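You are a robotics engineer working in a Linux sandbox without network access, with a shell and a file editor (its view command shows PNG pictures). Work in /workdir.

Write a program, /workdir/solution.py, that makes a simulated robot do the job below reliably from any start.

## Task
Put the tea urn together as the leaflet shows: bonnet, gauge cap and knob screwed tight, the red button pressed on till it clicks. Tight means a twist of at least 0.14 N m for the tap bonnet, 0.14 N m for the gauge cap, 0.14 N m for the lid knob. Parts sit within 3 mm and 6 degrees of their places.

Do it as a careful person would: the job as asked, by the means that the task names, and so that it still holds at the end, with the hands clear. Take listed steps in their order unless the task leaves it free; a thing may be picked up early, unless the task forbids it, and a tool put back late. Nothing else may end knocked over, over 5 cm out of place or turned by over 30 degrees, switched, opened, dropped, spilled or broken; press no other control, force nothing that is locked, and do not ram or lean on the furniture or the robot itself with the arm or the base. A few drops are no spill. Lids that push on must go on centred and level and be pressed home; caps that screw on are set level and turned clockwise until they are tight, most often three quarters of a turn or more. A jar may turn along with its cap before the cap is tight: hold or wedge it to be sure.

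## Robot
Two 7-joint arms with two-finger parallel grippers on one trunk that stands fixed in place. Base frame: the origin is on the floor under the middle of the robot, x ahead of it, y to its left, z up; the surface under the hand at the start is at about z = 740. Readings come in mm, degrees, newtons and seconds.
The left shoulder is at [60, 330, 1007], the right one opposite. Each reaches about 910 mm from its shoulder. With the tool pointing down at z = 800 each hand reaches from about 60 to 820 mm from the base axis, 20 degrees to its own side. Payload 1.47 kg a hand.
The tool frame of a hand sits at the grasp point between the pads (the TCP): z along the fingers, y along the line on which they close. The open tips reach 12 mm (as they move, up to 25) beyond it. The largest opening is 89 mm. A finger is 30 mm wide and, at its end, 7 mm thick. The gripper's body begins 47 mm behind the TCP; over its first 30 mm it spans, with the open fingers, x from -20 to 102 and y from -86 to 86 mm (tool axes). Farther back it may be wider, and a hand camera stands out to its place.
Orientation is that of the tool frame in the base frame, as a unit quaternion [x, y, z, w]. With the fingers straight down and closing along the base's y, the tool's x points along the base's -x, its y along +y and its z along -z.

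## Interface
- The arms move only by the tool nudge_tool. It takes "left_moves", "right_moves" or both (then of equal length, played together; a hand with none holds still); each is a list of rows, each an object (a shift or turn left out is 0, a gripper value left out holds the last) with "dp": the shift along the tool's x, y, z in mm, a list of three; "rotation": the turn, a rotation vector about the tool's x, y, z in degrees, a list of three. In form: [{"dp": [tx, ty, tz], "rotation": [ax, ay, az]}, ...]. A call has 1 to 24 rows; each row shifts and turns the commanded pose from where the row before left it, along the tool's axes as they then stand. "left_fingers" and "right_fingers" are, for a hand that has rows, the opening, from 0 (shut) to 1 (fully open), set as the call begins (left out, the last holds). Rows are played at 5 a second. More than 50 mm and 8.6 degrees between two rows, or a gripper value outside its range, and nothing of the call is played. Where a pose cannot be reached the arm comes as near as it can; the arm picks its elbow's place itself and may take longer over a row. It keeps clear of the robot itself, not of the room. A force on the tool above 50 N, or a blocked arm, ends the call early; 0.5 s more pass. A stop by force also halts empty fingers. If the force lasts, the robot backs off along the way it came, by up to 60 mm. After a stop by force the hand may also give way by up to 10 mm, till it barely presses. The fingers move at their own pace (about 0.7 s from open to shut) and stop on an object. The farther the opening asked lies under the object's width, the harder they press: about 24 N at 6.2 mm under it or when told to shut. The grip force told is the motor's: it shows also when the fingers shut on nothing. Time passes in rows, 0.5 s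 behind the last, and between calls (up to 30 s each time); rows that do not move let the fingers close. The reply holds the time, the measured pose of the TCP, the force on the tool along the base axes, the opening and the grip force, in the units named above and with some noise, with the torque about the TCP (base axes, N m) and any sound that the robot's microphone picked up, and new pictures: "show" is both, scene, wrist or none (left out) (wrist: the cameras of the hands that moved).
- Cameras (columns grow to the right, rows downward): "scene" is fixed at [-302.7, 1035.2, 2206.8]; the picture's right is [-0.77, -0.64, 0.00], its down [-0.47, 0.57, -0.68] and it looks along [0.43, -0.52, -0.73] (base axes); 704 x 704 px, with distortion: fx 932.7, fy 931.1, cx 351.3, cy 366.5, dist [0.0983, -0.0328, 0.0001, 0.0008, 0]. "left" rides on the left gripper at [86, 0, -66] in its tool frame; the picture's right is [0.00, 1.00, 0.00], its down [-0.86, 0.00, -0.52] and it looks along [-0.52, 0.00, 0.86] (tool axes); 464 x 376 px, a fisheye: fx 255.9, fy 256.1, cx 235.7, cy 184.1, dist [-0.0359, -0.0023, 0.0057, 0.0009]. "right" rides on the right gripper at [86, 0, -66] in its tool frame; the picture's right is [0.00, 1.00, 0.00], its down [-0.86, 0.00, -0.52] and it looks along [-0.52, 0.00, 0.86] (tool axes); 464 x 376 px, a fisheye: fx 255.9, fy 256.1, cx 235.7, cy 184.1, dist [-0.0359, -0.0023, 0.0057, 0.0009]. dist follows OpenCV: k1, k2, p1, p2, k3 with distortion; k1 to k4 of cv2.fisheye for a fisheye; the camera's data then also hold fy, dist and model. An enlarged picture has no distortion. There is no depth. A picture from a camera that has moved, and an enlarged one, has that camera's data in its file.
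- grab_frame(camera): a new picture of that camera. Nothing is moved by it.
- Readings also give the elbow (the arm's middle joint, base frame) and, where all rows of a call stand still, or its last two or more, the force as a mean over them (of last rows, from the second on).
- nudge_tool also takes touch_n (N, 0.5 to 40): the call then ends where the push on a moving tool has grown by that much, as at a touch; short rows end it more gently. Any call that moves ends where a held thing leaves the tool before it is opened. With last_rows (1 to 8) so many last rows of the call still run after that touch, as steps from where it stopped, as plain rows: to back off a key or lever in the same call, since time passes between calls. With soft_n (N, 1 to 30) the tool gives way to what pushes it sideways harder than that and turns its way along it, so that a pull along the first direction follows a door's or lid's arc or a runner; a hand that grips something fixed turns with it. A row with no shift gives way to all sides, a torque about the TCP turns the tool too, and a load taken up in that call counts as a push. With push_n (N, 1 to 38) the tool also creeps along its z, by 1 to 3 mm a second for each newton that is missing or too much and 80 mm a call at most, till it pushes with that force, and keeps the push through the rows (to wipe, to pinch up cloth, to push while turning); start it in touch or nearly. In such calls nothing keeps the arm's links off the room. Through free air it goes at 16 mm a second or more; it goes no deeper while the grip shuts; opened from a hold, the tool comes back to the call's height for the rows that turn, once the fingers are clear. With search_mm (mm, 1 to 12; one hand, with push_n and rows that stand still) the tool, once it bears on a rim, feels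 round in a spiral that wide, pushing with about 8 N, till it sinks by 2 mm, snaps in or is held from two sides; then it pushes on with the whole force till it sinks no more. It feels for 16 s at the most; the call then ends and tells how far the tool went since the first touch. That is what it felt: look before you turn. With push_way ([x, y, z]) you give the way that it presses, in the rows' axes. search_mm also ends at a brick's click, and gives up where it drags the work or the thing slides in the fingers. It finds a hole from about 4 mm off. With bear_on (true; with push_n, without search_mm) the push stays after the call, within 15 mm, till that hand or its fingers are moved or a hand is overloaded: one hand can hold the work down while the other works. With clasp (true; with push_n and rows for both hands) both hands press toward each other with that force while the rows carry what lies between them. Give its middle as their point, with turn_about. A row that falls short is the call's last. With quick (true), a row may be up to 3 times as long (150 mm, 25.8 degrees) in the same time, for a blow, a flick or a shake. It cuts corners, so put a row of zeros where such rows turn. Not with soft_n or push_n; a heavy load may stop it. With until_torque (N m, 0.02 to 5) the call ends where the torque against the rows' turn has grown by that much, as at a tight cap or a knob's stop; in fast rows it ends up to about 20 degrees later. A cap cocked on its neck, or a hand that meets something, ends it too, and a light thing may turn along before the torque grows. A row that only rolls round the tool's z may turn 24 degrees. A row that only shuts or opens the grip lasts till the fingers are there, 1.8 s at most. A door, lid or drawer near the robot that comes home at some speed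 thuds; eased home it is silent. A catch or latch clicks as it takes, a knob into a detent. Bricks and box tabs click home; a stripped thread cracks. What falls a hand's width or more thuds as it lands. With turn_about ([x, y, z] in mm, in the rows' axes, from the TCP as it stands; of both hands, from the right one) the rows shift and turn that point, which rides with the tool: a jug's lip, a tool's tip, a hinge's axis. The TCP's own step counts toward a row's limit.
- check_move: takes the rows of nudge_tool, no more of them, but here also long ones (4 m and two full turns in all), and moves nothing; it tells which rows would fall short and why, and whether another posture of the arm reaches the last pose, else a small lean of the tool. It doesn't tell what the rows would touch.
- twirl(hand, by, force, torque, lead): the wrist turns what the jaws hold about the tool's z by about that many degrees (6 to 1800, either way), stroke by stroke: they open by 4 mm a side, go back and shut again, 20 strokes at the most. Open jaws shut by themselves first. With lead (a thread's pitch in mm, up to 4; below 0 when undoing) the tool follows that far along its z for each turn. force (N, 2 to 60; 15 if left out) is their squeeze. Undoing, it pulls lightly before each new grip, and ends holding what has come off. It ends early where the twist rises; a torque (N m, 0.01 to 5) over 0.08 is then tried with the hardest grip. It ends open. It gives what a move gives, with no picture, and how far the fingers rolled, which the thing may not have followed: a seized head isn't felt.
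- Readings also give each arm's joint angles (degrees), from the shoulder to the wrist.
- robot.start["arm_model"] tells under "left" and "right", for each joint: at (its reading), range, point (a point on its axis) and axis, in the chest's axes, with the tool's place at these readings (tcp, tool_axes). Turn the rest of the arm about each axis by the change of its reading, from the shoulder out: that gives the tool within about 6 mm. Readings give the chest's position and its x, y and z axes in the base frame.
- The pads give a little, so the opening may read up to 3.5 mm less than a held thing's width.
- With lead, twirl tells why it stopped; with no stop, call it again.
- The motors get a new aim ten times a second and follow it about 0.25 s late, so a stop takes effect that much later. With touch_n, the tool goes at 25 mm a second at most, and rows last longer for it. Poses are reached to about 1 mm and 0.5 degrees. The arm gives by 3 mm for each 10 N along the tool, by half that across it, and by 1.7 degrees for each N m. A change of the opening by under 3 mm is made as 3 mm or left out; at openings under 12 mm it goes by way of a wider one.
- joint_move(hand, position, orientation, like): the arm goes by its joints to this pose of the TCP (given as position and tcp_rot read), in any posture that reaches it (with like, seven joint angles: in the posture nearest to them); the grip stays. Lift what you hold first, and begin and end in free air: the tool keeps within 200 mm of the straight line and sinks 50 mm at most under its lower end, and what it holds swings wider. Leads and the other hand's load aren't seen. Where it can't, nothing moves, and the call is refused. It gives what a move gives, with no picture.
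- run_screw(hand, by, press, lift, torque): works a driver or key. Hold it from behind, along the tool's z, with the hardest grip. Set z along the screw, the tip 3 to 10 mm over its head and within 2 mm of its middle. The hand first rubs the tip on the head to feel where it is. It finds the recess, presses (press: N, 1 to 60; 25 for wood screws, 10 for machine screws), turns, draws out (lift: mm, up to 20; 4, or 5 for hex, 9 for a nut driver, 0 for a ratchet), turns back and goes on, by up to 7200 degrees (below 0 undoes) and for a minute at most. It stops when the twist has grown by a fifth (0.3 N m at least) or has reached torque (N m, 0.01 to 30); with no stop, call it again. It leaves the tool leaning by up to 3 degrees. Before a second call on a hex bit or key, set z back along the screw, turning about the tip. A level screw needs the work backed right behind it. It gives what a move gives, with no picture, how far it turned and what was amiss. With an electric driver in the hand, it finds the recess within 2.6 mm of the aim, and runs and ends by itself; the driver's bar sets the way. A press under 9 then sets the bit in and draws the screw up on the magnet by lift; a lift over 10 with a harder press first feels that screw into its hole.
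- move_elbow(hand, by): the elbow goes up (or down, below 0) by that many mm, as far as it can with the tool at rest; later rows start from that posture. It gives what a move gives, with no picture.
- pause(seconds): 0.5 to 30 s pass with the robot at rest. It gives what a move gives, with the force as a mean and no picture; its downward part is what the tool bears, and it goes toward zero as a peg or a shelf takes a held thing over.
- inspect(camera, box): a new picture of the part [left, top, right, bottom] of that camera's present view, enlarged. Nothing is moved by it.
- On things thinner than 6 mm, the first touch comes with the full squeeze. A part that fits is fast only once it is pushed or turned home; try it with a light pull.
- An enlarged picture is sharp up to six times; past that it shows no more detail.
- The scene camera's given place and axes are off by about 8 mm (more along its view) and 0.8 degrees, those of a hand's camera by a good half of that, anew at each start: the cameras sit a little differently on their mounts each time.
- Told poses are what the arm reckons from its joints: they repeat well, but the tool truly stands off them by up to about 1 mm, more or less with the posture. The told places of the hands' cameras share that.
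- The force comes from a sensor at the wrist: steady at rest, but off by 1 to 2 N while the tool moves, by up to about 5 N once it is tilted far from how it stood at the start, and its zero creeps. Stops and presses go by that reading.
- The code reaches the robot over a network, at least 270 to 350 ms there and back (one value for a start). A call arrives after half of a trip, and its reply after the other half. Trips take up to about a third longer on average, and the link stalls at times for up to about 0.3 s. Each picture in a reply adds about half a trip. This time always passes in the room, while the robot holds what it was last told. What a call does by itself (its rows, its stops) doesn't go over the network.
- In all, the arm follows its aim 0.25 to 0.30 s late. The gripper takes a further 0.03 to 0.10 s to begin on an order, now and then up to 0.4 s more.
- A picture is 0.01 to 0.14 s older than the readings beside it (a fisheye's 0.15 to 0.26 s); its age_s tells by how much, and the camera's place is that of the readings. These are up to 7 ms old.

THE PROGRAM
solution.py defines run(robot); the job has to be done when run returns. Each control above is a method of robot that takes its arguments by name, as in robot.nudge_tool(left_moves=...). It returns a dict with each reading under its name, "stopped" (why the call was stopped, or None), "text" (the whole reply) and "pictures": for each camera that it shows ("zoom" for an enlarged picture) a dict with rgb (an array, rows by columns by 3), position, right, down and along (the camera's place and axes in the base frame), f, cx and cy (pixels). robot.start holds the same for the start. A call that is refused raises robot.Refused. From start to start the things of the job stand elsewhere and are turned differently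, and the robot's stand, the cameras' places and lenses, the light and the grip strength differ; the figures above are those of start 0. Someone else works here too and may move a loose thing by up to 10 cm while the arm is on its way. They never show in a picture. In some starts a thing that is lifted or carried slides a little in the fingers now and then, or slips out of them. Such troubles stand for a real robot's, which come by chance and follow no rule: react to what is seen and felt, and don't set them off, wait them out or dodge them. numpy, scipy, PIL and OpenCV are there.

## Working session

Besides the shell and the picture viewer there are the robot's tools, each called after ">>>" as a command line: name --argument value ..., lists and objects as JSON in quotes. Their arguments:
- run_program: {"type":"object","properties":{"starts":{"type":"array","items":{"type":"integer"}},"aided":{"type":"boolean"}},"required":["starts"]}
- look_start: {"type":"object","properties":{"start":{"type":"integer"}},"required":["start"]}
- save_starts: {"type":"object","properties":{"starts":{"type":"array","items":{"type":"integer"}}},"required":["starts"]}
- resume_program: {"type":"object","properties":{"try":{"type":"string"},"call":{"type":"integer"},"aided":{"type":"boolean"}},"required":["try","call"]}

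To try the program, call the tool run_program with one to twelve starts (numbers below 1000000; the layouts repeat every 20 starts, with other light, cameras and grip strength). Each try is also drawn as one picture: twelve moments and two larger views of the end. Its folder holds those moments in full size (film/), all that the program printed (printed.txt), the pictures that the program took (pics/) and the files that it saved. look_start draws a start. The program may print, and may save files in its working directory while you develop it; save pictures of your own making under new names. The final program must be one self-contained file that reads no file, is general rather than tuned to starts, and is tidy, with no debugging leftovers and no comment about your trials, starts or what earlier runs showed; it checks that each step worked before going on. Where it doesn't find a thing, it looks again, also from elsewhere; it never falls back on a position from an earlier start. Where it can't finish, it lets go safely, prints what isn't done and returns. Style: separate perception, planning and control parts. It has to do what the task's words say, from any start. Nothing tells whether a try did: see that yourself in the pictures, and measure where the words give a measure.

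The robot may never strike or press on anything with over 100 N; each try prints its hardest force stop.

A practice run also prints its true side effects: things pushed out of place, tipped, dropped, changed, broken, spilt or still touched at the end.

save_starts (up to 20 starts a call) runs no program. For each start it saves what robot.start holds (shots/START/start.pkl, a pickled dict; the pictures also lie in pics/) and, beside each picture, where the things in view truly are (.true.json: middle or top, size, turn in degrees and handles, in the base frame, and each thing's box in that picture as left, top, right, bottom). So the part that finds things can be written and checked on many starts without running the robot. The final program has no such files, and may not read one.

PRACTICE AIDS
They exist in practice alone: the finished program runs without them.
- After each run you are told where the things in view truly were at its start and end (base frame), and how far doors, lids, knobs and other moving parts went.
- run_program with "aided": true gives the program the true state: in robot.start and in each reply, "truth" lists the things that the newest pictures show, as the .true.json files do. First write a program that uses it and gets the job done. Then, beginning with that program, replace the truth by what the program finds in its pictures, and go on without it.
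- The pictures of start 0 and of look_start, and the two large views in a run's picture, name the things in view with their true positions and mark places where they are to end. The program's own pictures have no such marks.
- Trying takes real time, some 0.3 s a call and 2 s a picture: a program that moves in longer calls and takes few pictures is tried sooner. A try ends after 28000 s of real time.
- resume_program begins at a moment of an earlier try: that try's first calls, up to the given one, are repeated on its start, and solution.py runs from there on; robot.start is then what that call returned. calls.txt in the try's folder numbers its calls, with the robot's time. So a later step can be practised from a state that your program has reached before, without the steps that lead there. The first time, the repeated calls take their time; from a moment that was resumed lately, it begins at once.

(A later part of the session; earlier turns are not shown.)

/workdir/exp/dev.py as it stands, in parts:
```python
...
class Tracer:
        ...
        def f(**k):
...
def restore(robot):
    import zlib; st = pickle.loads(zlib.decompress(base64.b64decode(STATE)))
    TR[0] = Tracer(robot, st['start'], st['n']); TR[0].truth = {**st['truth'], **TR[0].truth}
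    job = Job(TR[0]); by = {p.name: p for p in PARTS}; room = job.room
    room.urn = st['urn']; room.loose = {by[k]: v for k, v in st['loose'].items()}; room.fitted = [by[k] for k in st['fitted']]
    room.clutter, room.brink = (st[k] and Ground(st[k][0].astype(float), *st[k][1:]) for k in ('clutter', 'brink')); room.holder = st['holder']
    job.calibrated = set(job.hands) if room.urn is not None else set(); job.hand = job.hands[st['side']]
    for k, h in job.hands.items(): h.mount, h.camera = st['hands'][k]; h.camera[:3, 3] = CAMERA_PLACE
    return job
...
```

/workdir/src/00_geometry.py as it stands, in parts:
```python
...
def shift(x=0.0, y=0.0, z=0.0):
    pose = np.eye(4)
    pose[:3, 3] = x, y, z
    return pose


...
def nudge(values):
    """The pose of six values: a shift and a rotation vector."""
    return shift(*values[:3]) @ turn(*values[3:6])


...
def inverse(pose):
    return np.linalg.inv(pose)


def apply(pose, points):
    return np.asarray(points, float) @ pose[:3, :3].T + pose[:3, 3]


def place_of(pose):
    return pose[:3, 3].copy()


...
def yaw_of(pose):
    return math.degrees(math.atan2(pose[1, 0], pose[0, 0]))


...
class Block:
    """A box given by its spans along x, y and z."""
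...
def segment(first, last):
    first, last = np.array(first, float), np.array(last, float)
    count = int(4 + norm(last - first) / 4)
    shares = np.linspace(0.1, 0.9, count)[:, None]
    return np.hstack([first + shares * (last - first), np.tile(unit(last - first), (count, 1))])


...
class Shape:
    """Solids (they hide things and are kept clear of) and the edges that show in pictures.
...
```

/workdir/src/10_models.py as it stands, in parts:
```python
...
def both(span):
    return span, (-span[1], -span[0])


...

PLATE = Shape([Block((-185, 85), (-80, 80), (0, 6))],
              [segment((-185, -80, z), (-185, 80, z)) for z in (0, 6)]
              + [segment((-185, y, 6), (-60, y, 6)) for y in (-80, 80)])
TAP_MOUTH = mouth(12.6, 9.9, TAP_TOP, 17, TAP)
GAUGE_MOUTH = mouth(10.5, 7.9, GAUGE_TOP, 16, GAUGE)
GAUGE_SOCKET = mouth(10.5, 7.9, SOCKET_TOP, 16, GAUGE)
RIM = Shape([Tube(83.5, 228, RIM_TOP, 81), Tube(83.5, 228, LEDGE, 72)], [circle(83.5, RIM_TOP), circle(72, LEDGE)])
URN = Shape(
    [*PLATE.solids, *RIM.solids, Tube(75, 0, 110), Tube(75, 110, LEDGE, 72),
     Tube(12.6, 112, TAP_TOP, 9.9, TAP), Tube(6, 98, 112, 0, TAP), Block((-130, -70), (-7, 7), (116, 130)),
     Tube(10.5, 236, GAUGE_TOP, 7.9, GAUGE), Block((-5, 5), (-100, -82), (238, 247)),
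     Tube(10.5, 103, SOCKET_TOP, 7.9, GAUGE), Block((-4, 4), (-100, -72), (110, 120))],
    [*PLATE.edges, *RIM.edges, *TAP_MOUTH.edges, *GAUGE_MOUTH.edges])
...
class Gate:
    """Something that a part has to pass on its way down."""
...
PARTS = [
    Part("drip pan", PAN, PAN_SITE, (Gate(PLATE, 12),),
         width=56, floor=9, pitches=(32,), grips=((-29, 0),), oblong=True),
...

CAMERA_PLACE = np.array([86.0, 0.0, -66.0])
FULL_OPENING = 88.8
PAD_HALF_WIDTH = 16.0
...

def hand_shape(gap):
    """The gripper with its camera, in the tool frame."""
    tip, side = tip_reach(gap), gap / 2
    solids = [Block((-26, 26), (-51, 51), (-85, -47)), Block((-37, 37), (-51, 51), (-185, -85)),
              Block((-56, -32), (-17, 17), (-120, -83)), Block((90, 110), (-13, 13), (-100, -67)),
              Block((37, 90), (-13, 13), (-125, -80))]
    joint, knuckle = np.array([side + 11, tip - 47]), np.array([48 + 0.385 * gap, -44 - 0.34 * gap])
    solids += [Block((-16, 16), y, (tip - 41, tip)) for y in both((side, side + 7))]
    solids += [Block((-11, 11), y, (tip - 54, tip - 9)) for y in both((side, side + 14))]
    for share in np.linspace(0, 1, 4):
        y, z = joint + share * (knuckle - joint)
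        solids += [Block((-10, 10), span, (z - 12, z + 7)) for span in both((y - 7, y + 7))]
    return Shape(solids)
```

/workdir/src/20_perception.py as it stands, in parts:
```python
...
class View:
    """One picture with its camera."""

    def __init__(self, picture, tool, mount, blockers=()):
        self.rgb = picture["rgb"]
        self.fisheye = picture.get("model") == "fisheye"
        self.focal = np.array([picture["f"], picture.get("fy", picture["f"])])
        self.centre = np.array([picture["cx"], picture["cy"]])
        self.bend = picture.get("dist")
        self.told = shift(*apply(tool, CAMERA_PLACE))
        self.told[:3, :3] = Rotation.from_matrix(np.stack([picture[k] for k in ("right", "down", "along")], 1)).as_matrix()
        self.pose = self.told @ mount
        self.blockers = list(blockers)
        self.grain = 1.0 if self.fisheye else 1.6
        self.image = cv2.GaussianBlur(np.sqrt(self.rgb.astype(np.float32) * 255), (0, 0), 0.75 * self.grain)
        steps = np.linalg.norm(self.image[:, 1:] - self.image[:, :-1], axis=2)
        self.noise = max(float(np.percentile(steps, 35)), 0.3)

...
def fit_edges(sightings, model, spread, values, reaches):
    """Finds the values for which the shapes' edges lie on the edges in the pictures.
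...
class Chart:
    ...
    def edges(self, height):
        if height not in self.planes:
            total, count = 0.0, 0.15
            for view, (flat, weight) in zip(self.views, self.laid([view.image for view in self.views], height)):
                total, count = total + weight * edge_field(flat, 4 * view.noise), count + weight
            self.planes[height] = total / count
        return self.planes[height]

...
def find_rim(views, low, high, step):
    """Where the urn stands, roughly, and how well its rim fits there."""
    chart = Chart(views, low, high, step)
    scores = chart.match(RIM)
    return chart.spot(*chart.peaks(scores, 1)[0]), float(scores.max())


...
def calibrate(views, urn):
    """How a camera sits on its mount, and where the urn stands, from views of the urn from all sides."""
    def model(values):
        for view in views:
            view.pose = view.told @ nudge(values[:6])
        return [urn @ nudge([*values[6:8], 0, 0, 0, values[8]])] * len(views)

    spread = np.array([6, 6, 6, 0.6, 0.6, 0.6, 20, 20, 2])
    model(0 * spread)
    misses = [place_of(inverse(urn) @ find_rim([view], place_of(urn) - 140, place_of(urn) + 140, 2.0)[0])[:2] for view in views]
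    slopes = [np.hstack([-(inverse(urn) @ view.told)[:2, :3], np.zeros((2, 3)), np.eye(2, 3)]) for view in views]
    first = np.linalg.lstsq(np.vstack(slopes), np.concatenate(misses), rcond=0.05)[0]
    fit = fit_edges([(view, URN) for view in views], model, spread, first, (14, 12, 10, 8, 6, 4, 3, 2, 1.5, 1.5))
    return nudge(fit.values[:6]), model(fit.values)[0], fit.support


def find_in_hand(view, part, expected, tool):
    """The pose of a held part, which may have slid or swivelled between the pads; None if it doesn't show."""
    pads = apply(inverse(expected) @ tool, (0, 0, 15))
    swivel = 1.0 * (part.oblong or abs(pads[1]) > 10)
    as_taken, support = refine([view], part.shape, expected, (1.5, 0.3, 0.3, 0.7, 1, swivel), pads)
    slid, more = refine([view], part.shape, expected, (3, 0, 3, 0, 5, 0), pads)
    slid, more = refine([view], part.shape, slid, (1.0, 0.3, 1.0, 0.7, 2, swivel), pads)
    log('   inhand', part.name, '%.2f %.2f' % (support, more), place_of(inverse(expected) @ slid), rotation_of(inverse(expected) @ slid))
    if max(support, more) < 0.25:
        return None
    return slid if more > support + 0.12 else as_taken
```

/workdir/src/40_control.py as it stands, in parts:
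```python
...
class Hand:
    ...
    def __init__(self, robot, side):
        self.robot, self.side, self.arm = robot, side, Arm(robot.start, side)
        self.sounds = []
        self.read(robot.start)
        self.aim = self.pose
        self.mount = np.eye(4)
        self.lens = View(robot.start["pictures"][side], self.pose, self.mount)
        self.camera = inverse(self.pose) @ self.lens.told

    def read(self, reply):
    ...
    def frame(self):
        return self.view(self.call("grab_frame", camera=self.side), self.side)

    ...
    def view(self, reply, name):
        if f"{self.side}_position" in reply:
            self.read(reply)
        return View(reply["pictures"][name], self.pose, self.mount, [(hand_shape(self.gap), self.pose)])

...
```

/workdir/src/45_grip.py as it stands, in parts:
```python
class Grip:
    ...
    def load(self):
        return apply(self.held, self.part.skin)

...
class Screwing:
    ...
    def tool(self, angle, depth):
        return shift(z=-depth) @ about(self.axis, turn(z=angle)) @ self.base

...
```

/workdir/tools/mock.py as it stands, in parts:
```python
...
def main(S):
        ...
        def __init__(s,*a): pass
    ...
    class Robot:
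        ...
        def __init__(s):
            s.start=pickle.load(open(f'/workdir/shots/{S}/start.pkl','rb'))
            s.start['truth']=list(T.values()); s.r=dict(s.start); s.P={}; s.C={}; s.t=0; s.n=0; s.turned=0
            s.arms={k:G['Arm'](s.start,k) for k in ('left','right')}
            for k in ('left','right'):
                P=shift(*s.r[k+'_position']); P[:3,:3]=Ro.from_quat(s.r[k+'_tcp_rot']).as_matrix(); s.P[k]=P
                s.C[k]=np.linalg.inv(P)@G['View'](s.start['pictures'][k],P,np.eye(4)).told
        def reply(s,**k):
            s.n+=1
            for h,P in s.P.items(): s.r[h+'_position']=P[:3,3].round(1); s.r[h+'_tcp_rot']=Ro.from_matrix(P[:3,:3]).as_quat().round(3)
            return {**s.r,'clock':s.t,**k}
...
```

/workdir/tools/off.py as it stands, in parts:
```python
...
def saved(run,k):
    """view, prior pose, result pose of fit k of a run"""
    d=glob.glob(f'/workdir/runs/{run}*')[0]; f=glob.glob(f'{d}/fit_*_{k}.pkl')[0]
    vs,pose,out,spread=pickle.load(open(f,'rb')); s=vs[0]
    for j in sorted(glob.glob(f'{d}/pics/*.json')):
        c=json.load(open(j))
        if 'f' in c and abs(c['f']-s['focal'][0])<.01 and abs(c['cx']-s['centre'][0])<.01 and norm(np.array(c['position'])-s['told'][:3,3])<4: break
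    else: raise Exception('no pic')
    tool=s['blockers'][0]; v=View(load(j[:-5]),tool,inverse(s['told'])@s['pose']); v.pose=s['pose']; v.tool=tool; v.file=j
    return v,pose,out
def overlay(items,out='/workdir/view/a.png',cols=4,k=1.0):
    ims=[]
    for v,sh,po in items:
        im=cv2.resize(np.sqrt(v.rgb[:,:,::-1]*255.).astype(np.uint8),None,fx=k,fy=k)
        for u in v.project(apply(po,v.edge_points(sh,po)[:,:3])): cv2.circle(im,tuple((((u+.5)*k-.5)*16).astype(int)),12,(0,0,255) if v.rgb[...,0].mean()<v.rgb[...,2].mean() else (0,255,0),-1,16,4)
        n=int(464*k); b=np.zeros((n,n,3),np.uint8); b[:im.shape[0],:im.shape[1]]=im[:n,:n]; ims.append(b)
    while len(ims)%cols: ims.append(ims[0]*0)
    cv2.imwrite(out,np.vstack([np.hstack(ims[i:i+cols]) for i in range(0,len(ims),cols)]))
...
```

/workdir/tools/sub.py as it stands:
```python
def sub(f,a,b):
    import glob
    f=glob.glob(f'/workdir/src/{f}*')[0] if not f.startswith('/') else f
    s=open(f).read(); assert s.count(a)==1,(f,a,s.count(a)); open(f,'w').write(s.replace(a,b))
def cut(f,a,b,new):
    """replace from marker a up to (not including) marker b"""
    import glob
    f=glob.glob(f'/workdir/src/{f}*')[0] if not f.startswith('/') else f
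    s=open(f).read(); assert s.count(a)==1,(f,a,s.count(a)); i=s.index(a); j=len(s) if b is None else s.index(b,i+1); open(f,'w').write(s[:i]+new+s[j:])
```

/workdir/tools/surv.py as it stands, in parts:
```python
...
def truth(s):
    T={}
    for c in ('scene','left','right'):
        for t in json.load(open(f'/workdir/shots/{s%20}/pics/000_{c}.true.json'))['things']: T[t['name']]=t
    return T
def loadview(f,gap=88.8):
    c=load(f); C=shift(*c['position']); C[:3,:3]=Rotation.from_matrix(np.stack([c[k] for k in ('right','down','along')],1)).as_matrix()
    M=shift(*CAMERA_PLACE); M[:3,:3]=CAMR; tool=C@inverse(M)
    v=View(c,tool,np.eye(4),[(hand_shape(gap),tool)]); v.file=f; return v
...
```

View /workdir/view/a.png

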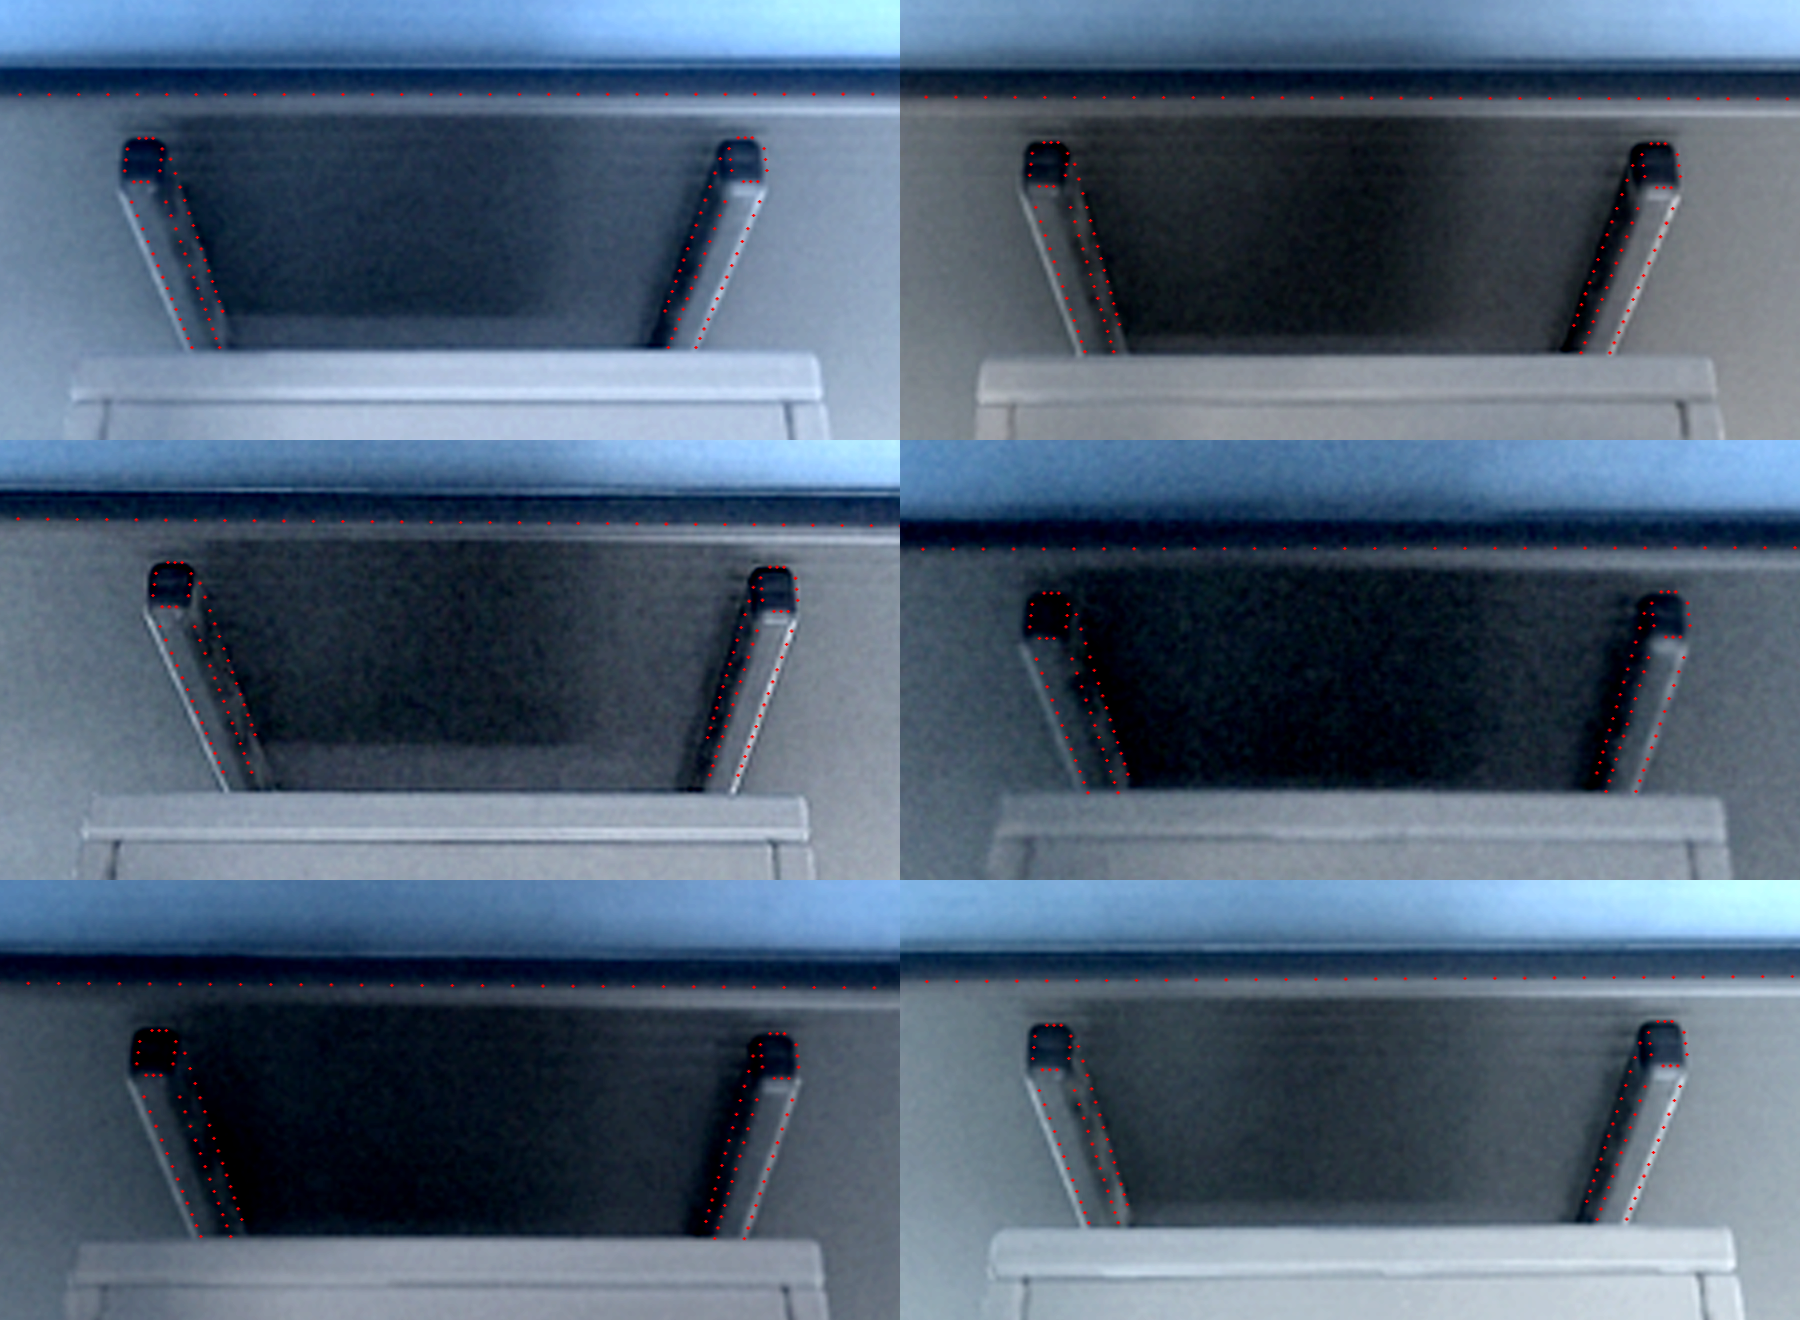

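```bash
cd /workdir && for s in 21 25 28 31; do echo == $s; grep -n -B2 -A1 REFUSED runs/019_start$s/log.txt | cut -c1-260 | tr -s ' ' | head -9; done; grep -h -E '^(rim|cal)' runs/019_start*/log.txt | cut -c1-150; cat tools/surv.py tools/sub.py tools/common.py
```

```text
== 21
555-#420 736s joint l 0 p [ 610.2 142.1 1102.5] yaw 147.6 f [0.3 0.9 0.6] m [-0.14 0.06 -0.01] gap 55.9 27.8 
556-#421 738s joint l 0 p [ 669.4 280.6 1095.5] yaw -148.7 f [ 0.3 0.9 -0.1] m [-0.15 0.02 -0.04] gap 55.9 27.7 
557:#422 joint_move REFUSED it found no way there; nothing moved
558-Traceback (most recent call last):
== 25
296-#194 362s nudge r 1 p [ 676.8 -83.3 1069. ] yaw 90.1 f [ 0.3 0.3 -0.1] m [-0.02 0.05 0.02] gap 34.0 27.3 
297-#195 363s nudge r 1 p [ 678.1 -83.1 1066.1] yaw 90.0 f [-0.2 0.1 0.3] m [-0.01 -0.03 0. ] gap 34.0 27.7 
298:#196 joint_move REFUSED it found no way there; nothing moved
299-TROUBLE tap bonnet the robot refused joint_move: it found no way there; nothing moved
--
361-#253 455s nudge r 1 p [ 692.1 -79.5 1035.6] yaw 89.9 f [ 0.3 0.3 -0.1] m [-0.02 0.05 0. ] gap 34.0 27.8 
362-#254 456s nudge r 1 p [ 677.8 -82.7 1063.7] yaw 89.9 f [-0.2 0.2 0.9] m [-0.03 -0.03 -0.01] gap 34.0 28.0 
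363:#255 joint_move REFUSED it found no way there; nothing moved
364-TROUBLE tap bonnet the robot refused joint_move: it found no way there; nothing moved
== 28
264-#182 347s nudge l 6 p [ 611. 487.2 1068.8] yaw -89.4 f [ 0.1 0. -1.1] m [-0.02 0.02 -0.02] gap 56.1 27.7 
265-#183 350s joint l 0 p [ 687.4 231.3 1086. ] yaw 135.2 f [ 0. 0.1 -0.4] m [-0.03 -0.02 -0.01] gap 56.1 28.1 
266:#184 joint_move REFUSED it found no way there; nothing moved
267-TROUBLE drip pan the robot refused joint_move: it found no way there; nothing moved
--
286-#198 385s nudge l 6 p [ 611.8 485.5 1067.4] yaw -89.6 f [ 0.3 -0.2 -0.4] m [ 0.03 0.04 -0.03] gap 56.1 27.5 
287-#199 388s joint l 0 p [ 687.8 231.7 1083.9] yaw 135.2 f [ 0.1 0.1 -0.7] m [-0.04 0.01 -0.03] gap 56.1 27.8 
288:#200 joint_move REFUSED it found no way there; nothing moved
289-TROUBLE drip pan the robot refused joint_move: it found no way there; nothing moved
== 31
377-#267 508s nudge r 1 p [ 315.5 206.2 1040.7] yaw -179.4 f [ 0.3 0. -1.2] m [0.01 0.1 0.02] gap 56.0 22.0 
378-#268 509s nudge r 1 p [ 304.2 196.8 1071.1] yaw -179.4 f [ 0.5 -0.3 -0.7] m [ 0.06 0.12 -0.01] gap 56.0 21.7 
379:#269 joint_move REFUSED it found no way there; nothing moved
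380-TROUBLE drip pan the robot refused joint_move: it found no way there; nothing moved
rim [558.  46. 740.] 0.3902289867401123
cal [-1.79 -3.31  1.48] [-0.64  0.24  0.21] [560.06  50.83 740.  ] -0.020187635972606997 0.7372711300849915
rim [560.06  50.83 740.  ] 1.0
cal [-0.94  0.45 10.82] [-0.38 -0.12 -0.09] [558.75  49.58 740.  ] -0.1020423669981962 0.8261321187019348
rim [606. -50. 740.] 0.5613572597503662
cal [ 1.64  1.24 -0.96] [-0.29  0.27  0.34] [609.45 -51.39 740.  ] -0.18284413678623887 0.8795689344406128
rim [609.45 -51.39 740.  ] 1.0
cal [-2.16 -0.19 -9.33] [-0.23 -0.1   0.38] [609.9  -50.74 740.  ] -0.2829884368293849 0.902480959892273
rim [558.  58. 740.] 0.31555360555648804
rim [558.  58. 740.] 0.42569607496261597
cal [-0.86  3.59  9.52] [-0.38 -0.14  0.04] [559.53  50.08 740.  ] 0.24722478791155117 0.8319306373596191
rim [559.53  50.08 740.  ] 1.0
cal [ 3.73  4.62 -7.76] [-0.16 -0.76 -0.55] [568.05  47.04 740.  ] -0.9643196859310688 0.5616850852966309
rim [562. -98. 740.] 0.5607953667640686
cal [-4.28  2.54 -7.66] [ 0.01  0.27 -0.37] [ 560.65 -101.32  740.  ] -0.24935739554626227 0.7396159172058105
rim [ 560.65 -101.32  740.  ] 1.0
cal [-2.46  3.41  3.33] [ 0.49 -0.09 -0.14] [560.21 -99.77 740.  ] -0.005922726568200638 0.830437183380127
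rim [462.  -6. 740.] 0.47060731053352356
cal [  2.43  -3.79 -11.9 ] [-0.55 -0.03  0.13] [459.54   0.11 740.  ] 0.3691939279259788 0.0
rim [458.  -2. 740.] 0.44818249344825745
cal [  1.18  -3.85 -15.78] [-0.31  0.19 -0.32] [459.71  -0.55 740.  ] 0.31478406063207015 0.0
rim [458.  -6. 740.] 0.41408106684684753
cal [  2.08  -3.83 -13.1 ] [-0.47  0.1  -0.15] [459.68   0.26 740.  ] 0.7240984250005305 0.0
rim [462. -10. 740.] 0.44914448261260986
cal [  2.33  -4.17 -14.01] [-0.49  0.05 -0.32] [459.64   0.15 740.  ] 0.7315581790037864 0.0
rim [462.  -2. 740.] 0.4501076340675354
cal [  0.51  -3.94 -12.96] [-0.72  0.05  0.11] [460.76  -2.79 740.  ] -1.1448911006814486 0.0
rim [458.  -6. 740.] 0.42224687337875366
cal [  3.09  -3.39 -15.12] [-0.29 -0.14 -0.21] [459.66  -0.24 740.  ] 0.8400990586506629 0.0
rim [462. -10. 740.] 0.4635583162307739
cal [  2.99  -4.05 -14.36] [-0.47 -0.19  0.04] [459.62  -0.45 740.  ] 0.2891729625966874 0.0
rim [462.  50. 740.] 0.3833477199077606
cal [ 4.78  0.17 -6.79] [-0.32  0.41  0.02] [459.66  50.26 740.  ] -0.18731367886876352 0.6958047151565552
rim [459.66  50.26 740.  ] 1.0
cal [ 0.77  1.49 -8.73] [-0.52  0.36  0.17] [459.73  49.51 740.  ] 0.054666815775963745 0.7674239277839661
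rim [514. -42. 740.] 0.42154741287231445
cal [ 2.04  2.67 -9.28] [-0.06 -0.25  0.25] [510.57 -49.79 740.  ] 0.03387783470624309 0.8094529509544373
rim [510.57 -49.79 740.  ] 1.0
cal [-1.22  1.68 -0.46] [-0.09  0.35  0.42] [510.14 -49.82 740.  ] -0.09380110316476689 0.8358691930770874
rim [458. -46. 740.] 0.496258020401001
cal [ 3.9   2.36 -5.25] [-0.07 -0.18  0.25] [459.51 -49.19 740.  ] 0.15555398430520875 0.8454896211624146
rim [459.51 -49.19 740.  ] 1.0
cal [ 1.17 -1.87  2.29] [0.16 0.17 0.03] [460.13 -49.9  740.  ] -0.042897275299296315 0.8357316851615906
rim [466. 102. 740.] 0.39048507809638977
cal [ 3.76 -0.94  1.36] [ 0.26 -0.27 -0.2 ] [461.03  99.94 740.  ] -0.03717582351813118 0.7942918539047241
rim [461.03  99.94 740.  ] 1.0
cal [ 1.4  -0.56 -3.11] [-0.06  0.29  0.3 ] [460.7  100.47 740.  ] 0.1380942579974027 0.8455995917320251
rim [458.   6. 740.] 0.5135211944580078
cal [5.35 4.62 2.8 ] [-0.25  0.09 -0.21] [460.08   0.59 740.  ] 0.23461955661932246 0.8322955965995789
rim [460.08   0.59 740.  ] 1.0
cal [4.21 5.39 0.45] [-0.47  0.24 -0.17] [459.84   0.61 740.  ] -0.0041837941323155 0.8035258054733276
rim [514. -50. 740.] 0.4739953875541687
cal [-4.91 -1.29 -7.35] [-0.01  0.24  0.22] [509.87 -49.77 740.  ] 0.05039578836502706 0.8728387951850891
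rim [509.87 -49.77 740.  ] 1.0
cal [ 0.19 -4.28 -2.5 ] [-0.09  0.34  0.19] [509.82 -50.08 740.  ] 0.16537571309912874 0.7715215086936951
rim [562. -50. 740.] 0.44057193398475647
cal [-4.07 -0.43 -8.53] [ 0.09 -0.58  0.18] [559.66 -50.13 740.  ] -0.39042918415698297 0.869101881980896
rim [559.66 -50.13 740.  ] 1.0
cal [ 4.68 -2.04  0.07] [-0.14  0.53 -0.29] [559.4  -50.23 740.  ] -0.07089149902605908 0.8539798855781555
exec(open('/workdir/tools/off.py').read())
CAMR=np.array([[0,1,0],[-.857,0,-.515],[-.515,0,.857]]).T; CAMR=Rotation.from_matrix(CAMR).as_matrix()
def truth(s):
    T={}
    for c in ('scene','left','right'):
        for t in json.load(open(f'/workdir/shots/{s%20}/pics/000_{c}.true.json'))['things']: T[t['name']]=t
    return T
def loadview(f,gap=88.8):
    c=load(f); C=shift(*c['position']); C[:3,:3]=Rotation.from_matrix(np.stack([c[k] for k in ('right','down','along')],1)).as_matrix()
    M=shift(*CAMERA_PLACE); M[:3,:3]=CAMR; tool=C@inverse(M)
    v=View(c,tool,np.eye(4),[(hand_shape(gap),tool)]); v.file=f; return v
def runviews(d):
    return {s:[loadview(f[:-5]) for f in sorted(glob.glob(f'{d}/pics/*_{s}.json'))[1:9]] for s in ('left','right')}
import zlib,base64
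def state(d): return pickle.loads(zlib.decompress(base64.b64decode(open(sorted(glob.glob(d+'/state_*'))[0]).read())))
def surveyed(d,n=6):
    st=state(d); V=[]
    for side in ('right','left'):
        for f in sorted(glob.glob(f'{d}/pics/*_{side}.json'))[1:1+n]:
            v=loadview(f[:-5]); v.pose=v.told@st['hands'][side][0]; v.blockers.append((URN,st['urn'])); V.append(v)
    return st,V
def sub(f,a,b):
    import glob
    f=glob.glob(f'/workdir/src/{f}*')[0] if not f.startswith('/') else f
    s=open(f).read(); assert s.count(a)==1,(f,a,s.count(a)); open(f,'w').write(s.replace(a,b))
def cut(f,a,b,new):
    """replace from marker a up to (not including) marker b"""
    import glob
    f=glob.glob(f'/workdir/src/{f}*')[0] if not f.startswith('/') else f
    s=open(f).read(); assert s.count(a)==1,(f,a,s.count(a)); i=s.index(a); j=len(s) if b is None else s.index(b,i+1); open(f,'w').write(s[:i]+new+s[j:])
import json,cv2,numpy as np,glob,pickle,sys
sys.path.insert(0,'/workdir/exp')
def load(f):
    f=f[:-4] if f.endswith('.png') else f
    c=json.load(open(f+'.json'))
    for k in ('position','right','down','along','dist'):
        if k in c: c[k]=np.array(c[k],float)
    c['rgb']=cv2.imread(f+'.png')[:,:,::-1].copy(); c['file']=f
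    return c
```

```bash
cd /workdir && cp -r src src_old4 && cat > /tmp/e.py <<'E'
import sys; sys.path.insert(0,'/workdir/tools')
from sub import *
cut('10','PLATE = Shape(','TAP_MOUTH =','''PLATE = Shape(
    [Block((-186, 85), (-84, 84), (0, 6))] + [Block((-178, -101), y, (6, 12)) for y in both((29.9, 34))],
    [segment((-186, -84, z), (-186, 84, z)) for z in (0, 6)]
    + [segment((-186, y, 6), (-60, y, 6)) for y in (-84, 84)])
RAILS = Shape(
    PLATE.solids,
    PLATE.edges[1:] + [segment((-178, y, 11.6), (-101, y, 11.6)) for y in (-34, -30, 30, 34)]
    + [segment((-178.2, y, 7), (-178.2, y, 11)) for y in (-34.2, -29.8, 29.8, 34.2)])
''')
sub('10','(Gate(PLATE, 12),)','(Gate(RAILS, 12.5),)')
sub('10','''def hand_shape(gap):
    """The gripper with its camera, in the tool frame."""''','''def gripper_shape(gap):
    """The gripper, in the tool frame."""''')
sub('10','''              Block((-56, -32), (-17, 17), (-120, -83)), Block((90, 110), (-13, 13), (-100, -67)),
              Block((37, 90), (-13, 13), (-125, -80))]''','''              Block((-56, -32), (-17, 17), (-120, -83))]''')
s=open('/workdir/src/10_models.py').read()
s+='''

def hand_shape(gap):
    """The gripper with its camera."""
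    return Shape([*gripper_shape(gap).solids, Block((90, 110), (-13, 13), (-100, -67)), Block((37, 90), (-13, 13), (-125, -80))])
'''
open('/workdir/src/10_models.py','w').write(s)
sub('40','[(hand_shape(self.gap), self.pose)])','[(gripper_shape(self.gap), self.pose)])')
cut('20','    spread = np.array([6, 6, 6, 0.6','def find_in_hand','''    def guess(depth):
        """First values, from where the rim shows in each view if the camera sits this much farther ahead."""
        start = depth * np.eye(9)[2]
        model(start)
        rims = [find_rim([view], place_of(urn) - 140, place_of(urn) + 140, 2.0)[0] for view in views]
        slopes = [np.hstack([-(inverse(urn) @ view.told)[:2, :3], np.zeros((2, 3)), np.eye(2, 3)]) for view in views]
        misses = [place_of(inverse(urn) @ rim)[:2] for rim in rims]
        return start + np.linalg.lstsq(np.vstack(slopes), np.concatenate(misses), rcond=0.05)[0]

    spread, fits = np.array([6, 6, 10, 0.6, 0.6, 0.6, 20, 20, 2]), []
    for depth in 0, -11, 11, -22, 22:
        fits.append(fit_edges([(view, URN) for view in views], model, spread, guess(depth), (14, 12, 10, 8, 6, 4, 3, 2, 1.5, 1.5)))
        log('   calfit', depth, fits[-1].values, '%.2f' % fits[-1].support)
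        if fits[-1].support > 0.75:
            break
    fit = max(fits, key=lambda fit: fit.support)
    return nudge(fit.values[:6]), model(fit.values)[0], fit.support


''')
E
python3 /tmp/e.py; sed -i 's/hand_shape(gap),tool/gripper_shape(gap),tool/' tools/surv.py; grep -q 'def log' tools/off.py || echo "def log(*a): pass" >> tools/off.py
cat > /tmp/a.py <<'E'
exec(open('/workdir/tools/surv.py').read())
def log(*a): print(*a)
for s in map(int,sys.argv[1:]):
    d=f'/workdir/runs/019_start{s}'; T=truth(s); urn=shift(*(np.array(T['tea urn']['centre'][:2])+[50,18]),740)
    for side in ('right','left'):
        fs=sorted(glob.glob(f'{d}/pics/*_{side}.json'))[1:]
        vs=[loadview(f[:-5]) for f in fs[:24]]
        k=[i for i,v in enumerate(vs) if abs(v.blockers[0][1][2,3]-1085)<4][:4]
        if len(k)<4: print(s,side,'none'); continue
        t=time.time(); m,u,sup=calibrate([vs[i] for i in k],urn@shift(3,-6)); print(s,side,k,place_of(m),place_of(inverse(urn)@u),'%.2f %.2f  %.0fs'%(yaw_of(u),sup,time.time()-t))
E
python3 /tmp/a.py 22 24 20 25 23 > /tmp/o1 & python3 /tmp/a.py 21 26 28 31 33 > /tmp/o2; wait; cat /tmp/o1 /tmp/o2
```

```text
   calfit 0 [-0.48  4.31  9.8  -0.28 -0.26  0.02 -3.07  6.72  0.23] 0.85
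22 right [12, 13, 14, 15] [-0.48  4.31  9.8 ] [-0.07  0.72  0.  ] 0.23 0.85  2s
22 left none
   calfit 0 [  2.13  -0.62 -10.11   0.03  -0.02   0.23  -2.69   5.52   0.04] 0.90
24 right [6, 7, 8, 9] [  2.13  -0.62 -10.11] [ 0.31 -0.48  0.  ] 0.04 0.90  2s
24 left none
   calfit 0 [-1.26 -2.93  1.82 -0.58  0.14  0.11 -2.78  7.23  0.21] 0.79
20 right [6, 7, 8, 9] [-1.26 -2.93  1.82] [0.22 1.23 0.  ] 0.21 0.79  2s
   calfit 0 [-1.06  1.26 10.88 -0.25 -0.07  0.09 -3.43  5.27 -0.27] 0.86
20 left [6, 7, 8, 9] [-1.06  1.26 10.88] [-0.43 -0.73  0.  ] -0.27 0.86  2s
   calfit 0 [ 4.42  0.81 -6.37 -0.17  0.47 -0.17 -4.04  5.74  0.06] 0.78
25 right [6, 7, 8, 9] [ 4.42  0.81 -6.37] [-1.04 -0.26  0.  ] 0.06 0.78  2s
   calfit 0 [ 1.05  2.92 -8.76 -0.28  0.31 -0.06 -4.14  6.65  0.28] 0.83
25 left [6, 7, 8, 9] [ 1.05  2.92 -8.76] [-1.14  0.65  0.  ] 0.28 0.83  2s
   calfit 0 [-3.79  2.67 -7.38  0.01  0.19 -0.53 -2.64  4.34  0.35] 0.81
23 right [6, 7, 8, 9] [-3.79  2.67 -7.38] [ 0.36 -1.66  0.  ] 0.35 0.81  2s
   calfit 0 [-2.43  4.48  3.76  0.69 -0.04 -0.24 -3.53  7.12  0.15] 0.89
23 left [6, 7, 8, 9] [-2.43  4.48  3.76] [-0.53  1.12  0.  ] 0.15 0.89  2s
   calfit 0 [ 1.62  2.25 -0.52 -0.09  0.28  0.2  -4.29  4.72 -0.04] 0.91
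21 right [6, 7, 8, 9] [ 1.62  2.25 -0.52] [-1.29 -1.28  0.  ] -0.04 0.91  2s
   calfit 0 [-2.56  0.2  -9.13 -0.27 -0.02  0.21 -2.76  6.59 -0.02] 0.87
21 left [6, 7, 8, 9] [-2.56  0.2  -9.13] [0.24 0.59 0.  ] -0.02 0.87  2s
   calfit 0 [ 2.18  3.5  -8.83  0.11 -0.27  0.13 -2.28  6.77  0.21] 0.85
26 right [6, 7, 8, 9] [ 2.18  3.5  -8.83] [0.72 0.77 0.  ] 0.21 0.85  2s
   calfit 0 [-1.76  2.54 -0.31  0.02  0.46  0.41 -2.19  5.83 -0.01] 0.89
26 left [6, 7, 8, 9] [-1.76  2.54 -0.31] [ 0.81 -0.17  0.  ] -0.01 0.89  2s
   calfit 0 [ 4.    0.04  1.71  0.47 -0.38 -0.23 -1.56  5.87 -0.05] 0.82
28 right [6, 7, 8, 9] [4.   0.04 1.71] [ 1.44 -0.13  0.  ] -0.05 0.82  2s
   calfit 0 [ 1.42  0.11 -2.92  0.06  0.3   0.41 -2.88  5.44  0.08] 0.88
28 left [6, 7, 8, 9] [ 1.42  0.11 -2.92] [ 0.12 -0.56  0.  ] 0.08 0.88  2s
   calfit 0 [-4.59 -0.05 -7.    0.23  0.18  0.1  -3.22  6.7   0.12] 0.90
31 right [6, 7, 8, 9] [-4.59 -0.05 -7.  ] [-0.22  0.7   0.  ] 0.12 0.90  2s
   calfit 0 [-0.11 -3.17 -2.39  0.13  0.44  0.14 -2.14  5.77  0.14] 0.82
31 left [6, 7, 8, 9] [-0.11 -3.17 -2.39] [ 0.86 -0.23  0.  ] 0.14 0.82  2s
   calfit 0 [-3.71  0.08 -7.8   0.12 -0.61 -0.03 -2.68  6.07 -0.05] 0.85
33 right [6, 7, 8, 9] [-3.71  0.08 -7.8 ] [0.32 0.07 0.  ] -0.05 0.85  2s
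   calfit 0 [ 4.66 -1.03  0.07  0.04  0.54 -0.21 -3.65  4.58 -0.1 ] 0.90
33 left [6, 7, 8, 9] [ 4.66 -1.03  0.07] [-0.65 -1.42  0.  ] -0.10 0.90  2s
```

```bash
cd /workdir && grep -nE '^(rim|cal|TROUBLE)|grab' runs/019_start22/log.txt | head -48 | cut -c1-60 | tr '\n' ';'; echo; cat > /tmp/b.py <<'E'
exec(open('/workdir/tools/surv.py').read())
def log(*a): print(*a)
d='/workdir/runs/019_start22'
fs=sorted(glob.glob(f'{d}/pics/*_left.json'))[1:]
vs=[loadview(f[:-5]) for f in fs[:12]]
for v in vs: print(v.file[-12:],place_of(v.blockers[0][1]),yaw_of(v.blockers[0][1]))
k=[i for i,v in enumerate(vs) if abs(v.blockers[0][1][2,3]-1085)<4][:4]
m,u,sup=calibrate([vs[i] for i in k],shift(560,50,740)); print(place_of(m),place_of(u),sup)
overlay([(vs[i],URN,u) for i in k],cols=3)
E
python3 /tmp/b.py
```

```text
6:#6 grab_frame right ;9:#9 grab_frame right ;12:#12 grab_frame right ;15:#15 grab_frame right ;18:#18 grab_frame right ;21:#21 grab_frame right ;22:rim [558.  58. 740.] 0.31555360555648804;24:TROUBLE drip pan the urn is not to be seen;27:#24 grab_frame right ;30:#27 grab_frame right ;33:#30 grab_frame right ;36:#33 grab_frame right ;39:#36 grab_frame right ;42:#39 grab_frame right ;43:rim [558.  58. 740.] 0.42569607496261597;46:#42 grab_frame right ;49:#45 grab_frame right ;52:#48 grab_frame right ;55:#51 grab_frame right ;56:cal [-0.86  3.59  9.52] [-0.38 -0.14  0.04] [559.53  50.0;61:#56 grab_frame left ;64:#59 grab_frame left ;67:#62 grab_frame left ;70:#65 grab_frame left ;73:#68 grab_frame left ;76:#71 grab_frame left ;77:rim [559.53  50.08 740.  ] 1.0;80:#74 grab_frame left ;83:#77 grab_frame left ;86:#80 grab_frame left ;89:#83 grab_frame left ;90:cal [ 3.73  4.62 -7.76] [-0.16 -0.76 -0.55] [568.05  47.0;110:#86 grab_frame left ;180:TROUBLE drip pan the drip pan meets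 something 11 mm abov;
ics/070_left [ 293.76  170.96 1064.62] -159.9191235562374
ics/074_left [ 404.88   87.74 1064.5 ] -70.0933657787202
ics/077_left [ 585.28   87.44 1064.7 ] -70.0792003908112
ics/081_left [ 648.32  263.31 1064.54] 19.971611092699835
ics/085_left [ 586.99  481.62 1064.59] 109.90994562056035
ics/088_left [ 382.02  481.6  1064.63] 109.92562132239391
ics/092_left [ 473.64   19.06 1080.02] -179.93308514070674
ics/095_left [ 543.7    42.82 1080.03] 179.9694052992101
ics/099_left [ 560.7    52.84 1079.75] -89.97637590566224
ics/102_left [ 557.71   49.74 1079.89] -0.16160967269949678
ics/106_left [584.88 512.67 832.59] -137.90164833617752Traceback (most recent call last):
  File "/tmp/b.py", line 8, in <module>
    m,u,sup=calibrate([vs[i] for i in k],shift(560,50,740)); print(place_of(m),place_of(u),sup)
            ~~~~~~~~~^^^^^^^^^^^^^^^^^^^^^^^^^^^^^^^^^^^^^^
  File "<string>", line 353, in calibrate
  File "<string>", line 349, in guess
    return _nx.concatenate(arrs, 0, dtype=dtype, casting=casting)
           ~~~~~~~~~~~~~~~^^^^^^^^^^^^^^^^^^^^^^^^^^^^^^^^^^^^^^^
ValueError: need at least one array to concatenate
```

```bash
cd /workdir && cat > /tmp/b.py <<'E'
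exec(open('/workdir/tools/surv.py').read())
import re
for s in (20,21,22,23,24,25,26):
  d=f'/workdir/runs/019_start{s}'
  L=open(d+'/log.txt').read().split('\n')
  for side in ('right','left'):
    fs=sorted(glob.glob(f'{d}/pics/*_{side}.json'))[1:]
    P=[np.array(re.search(r' p \[(.*?)\]',L[i-1]).group(1).split(),float) for i,l in enumerate(L) if 'grab_frame '+side in l][:6]
    out=[]
    for f,p in list(zip(fs,P))[:4]:
        v=loadview(f[:-5]); tool=v.blockers[0][1]; tool[:3,3]=p; out.append(apply(inverse(tool),load(f[:-5])['position']))
    print(s,side,*out)
E
python3 /tmp/b.py
```

```text
20 right [ 86.08   0.55 -66.32] [ 86.89   0.06 -66.74] [ 87.13   0.24 -66.49] [ 86.47  -0.48 -66.4 ]
20 left [ 85.42  -0.32 -66.16] [ 86.5   -0.96 -66.3 ] [ 86.53  -1.01 -66.12] [ 87.04   0.18 -66.17]
21 right [ 87.13  -0.33 -66.09] [ 86.39  -1.2  -66.41] [ 86.27  -1.03 -66.89] [ 85.47  -0.1  -66.47]
21 left [ 86.16   0.84 -65.82] [ 85.44  -0.6  -65.98] [ 85.15  -0.43 -65.76] [ 86.42  -1.16 -66.  ]
22 right [ 85.9    0.6  -66.32] [ 86.96  -0.15 -66.58] [ 87.27   0.43 -66.46] [ 86.68  -0.72 -66.69]
22 left [ 82.16  -0.71 -60.72] [ 83.73  -0.82 -60.59] [ 83.76  -0.91 -60.79] [ 83.99   0.63 -60.44]
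23 right [ 86.58  -0.12 -66.35] [ 85.71  -0.4  -66.58] [ 85.61  -0.35 -66.54] [ 86.03   0.34 -66.32]
23 left [ 86.79   0.77 -66.21] [ 85.5    0.8  -66.18] [ 85.68   0.56 -65.98] [ 85.61  -0.76 -65.94]
24 right [ 86.18  -0.68 -66.29] [ 85.94   0.19 -66.64] [ 85.82   0.37 -66.66] [ 86.85   0.69 -66.49]
24 left
25 right [ 86.8   -0.49 -66.49] [ 85.95  -0.52 -66.74] [ 85.86  -0.43 -66.42] [ 85.69   0.62 -66.48]
25 left [ 87.36   0.79 -66.09] [ 85.35   0.61 -66.01] [ 85.16   0.55 -65.91] [ 85.54  -1.09 -66.06]
26 right [ 86.     0.47 -66.45] [ 86.7    0.31 -66.56] [ 86.56   0.23 -66.71] [ 86.6   -0.39 -66.36]
26 left [ 85.71  -0.5  -65.98] [ 86.58  -0.62 -66.25] [ 86.73  -0.92 -66.25] [ 86.69   0.39 -66.18]
```

```bash
cd /workdir && cat > /tmp/e.py <<'E'
import sys; sys.path.insert(0,'/workdir/tools')
from sub import *
sub('20','def __init__(self, picture, tool, mount, blockers=()):','def __init__(self, picture, place, mount, blockers=()):')
sub('20','self.told = shift(*apply(tool, CAMERA_PLACE))','self.told = shift(*place)')
sub('10','CAMERA_PLACE = np.array([86.0, 0.0, -66.0])\n','')
sub('40','''        self.lens = View(robot.start["pictures"][side], self.pose, self.mount)
''','''        picture = robot.start["pictures"][side]
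        self.lens = View(picture, picture["position"], self.mount)
''')
sub('40','''        return View(reply["pictures"][name], self.pose, self.mount, [(gripper_shape(self.gap), self.pose)])''',
'''        place = place_of(self.pose @ self.camera)
        return View(reply["pictures"][name], place, self.mount, [(gripper_shape(self.gap), self.pose)])''')
sub('/workdir/tools/off.py',"v=View(load(j[:-5]),tool,inverse","v=View(load(j[:-5]),s['told'][:3,3],inverse")
sub('/workdir/tools/surv.py',"v=View(c,tool,","v=View(c,c['position'],")
sub('/workdir/tools/surv.py',"def truth(s):","CAMERA_PLACE=np.array([86.,0,-66])\ndef truth(s):")
sub('/workdir/tools/mock.py',"G['View'](s.start['pictures'][k],P,np.eye(4))","G['View'](s.start['pictures'][k],s.start['pictures'][k]['position'],np.eye(4))")
sub('/workdir/exp/dev.py',"; h.camera[:3, 3] = CAMERA_PLACE","")
E
python3 /tmp/e.py; cat > /tmp/b.py <<'E'
exec(open('/workdir/tools/surv.py').read())
def log(*a): print(*a)
d='/workdir/runs/019_start22'
fs=sorted(glob.glob(f'{d}/pics/*_left.json'))[1:]
vs=[loadview(f[:-5]) for f in fs[6:10]]
m,u,sup=calibrate(vs,shift(560,50,740)); print(place_of(m),place_of(u),sup)
for v in vs: v.told[:3,3]-=6*v.told[:3,2]
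m,u,sup=calibrate(vs,shift(560,50,740)); print(place_of(m),place_of(u),sup)
overlay([(v,URN,u) for v in vs],cols=4)
E
python3 /tmp/b.py
```

```text
   calfit 0 [  4.78  -1.73 -17.93  -0.08  -0.02  -0.29   1.11   0.64   0.19] 0.91
[  4.78  -1.73 -17.93] [561.11  50.64 740.  ] 0.9094407558441162
   calfit 0 [  4.78  -1.73 -11.93  -0.08  -0.02  -0.29   1.11   0.64   0.19] 0.91
[  4.78  -1.73 -11.93] [561.11  50.64 740.  ] 0.9094395041465759
```

View /workdir/view/a.png

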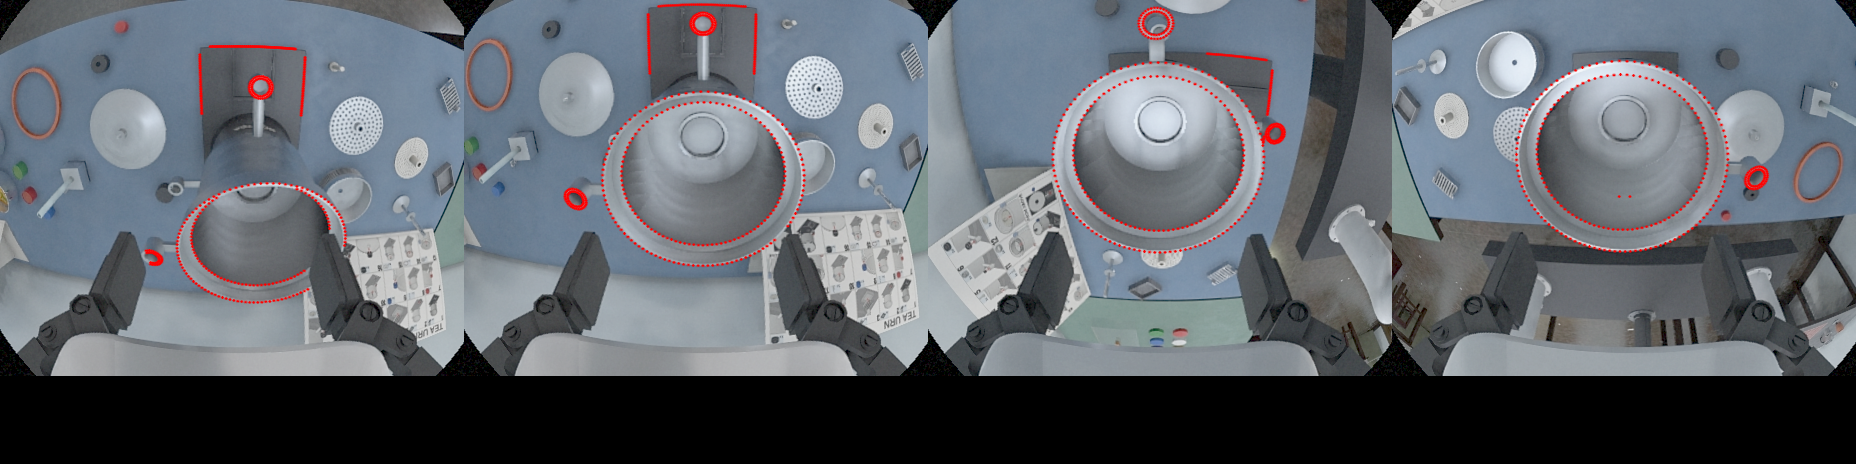

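```bash
cd /workdir && for s in 25 33; do echo == $s; grep -E '^(=== state|   gate|   inhand|   fit|   held|   TRUTH hover|plan)' runs/019_start$s/log.txt | awk '/tap_plunger/{p=1} /pump_stem/{p=0} p' | grep -vE '^   fit.*' | cut -c1-150 | tr -s ' ' | awk '{printf "%s\n",$0}' | tail -n +1 | head -90; done
```

```text
== 25
== 33
```

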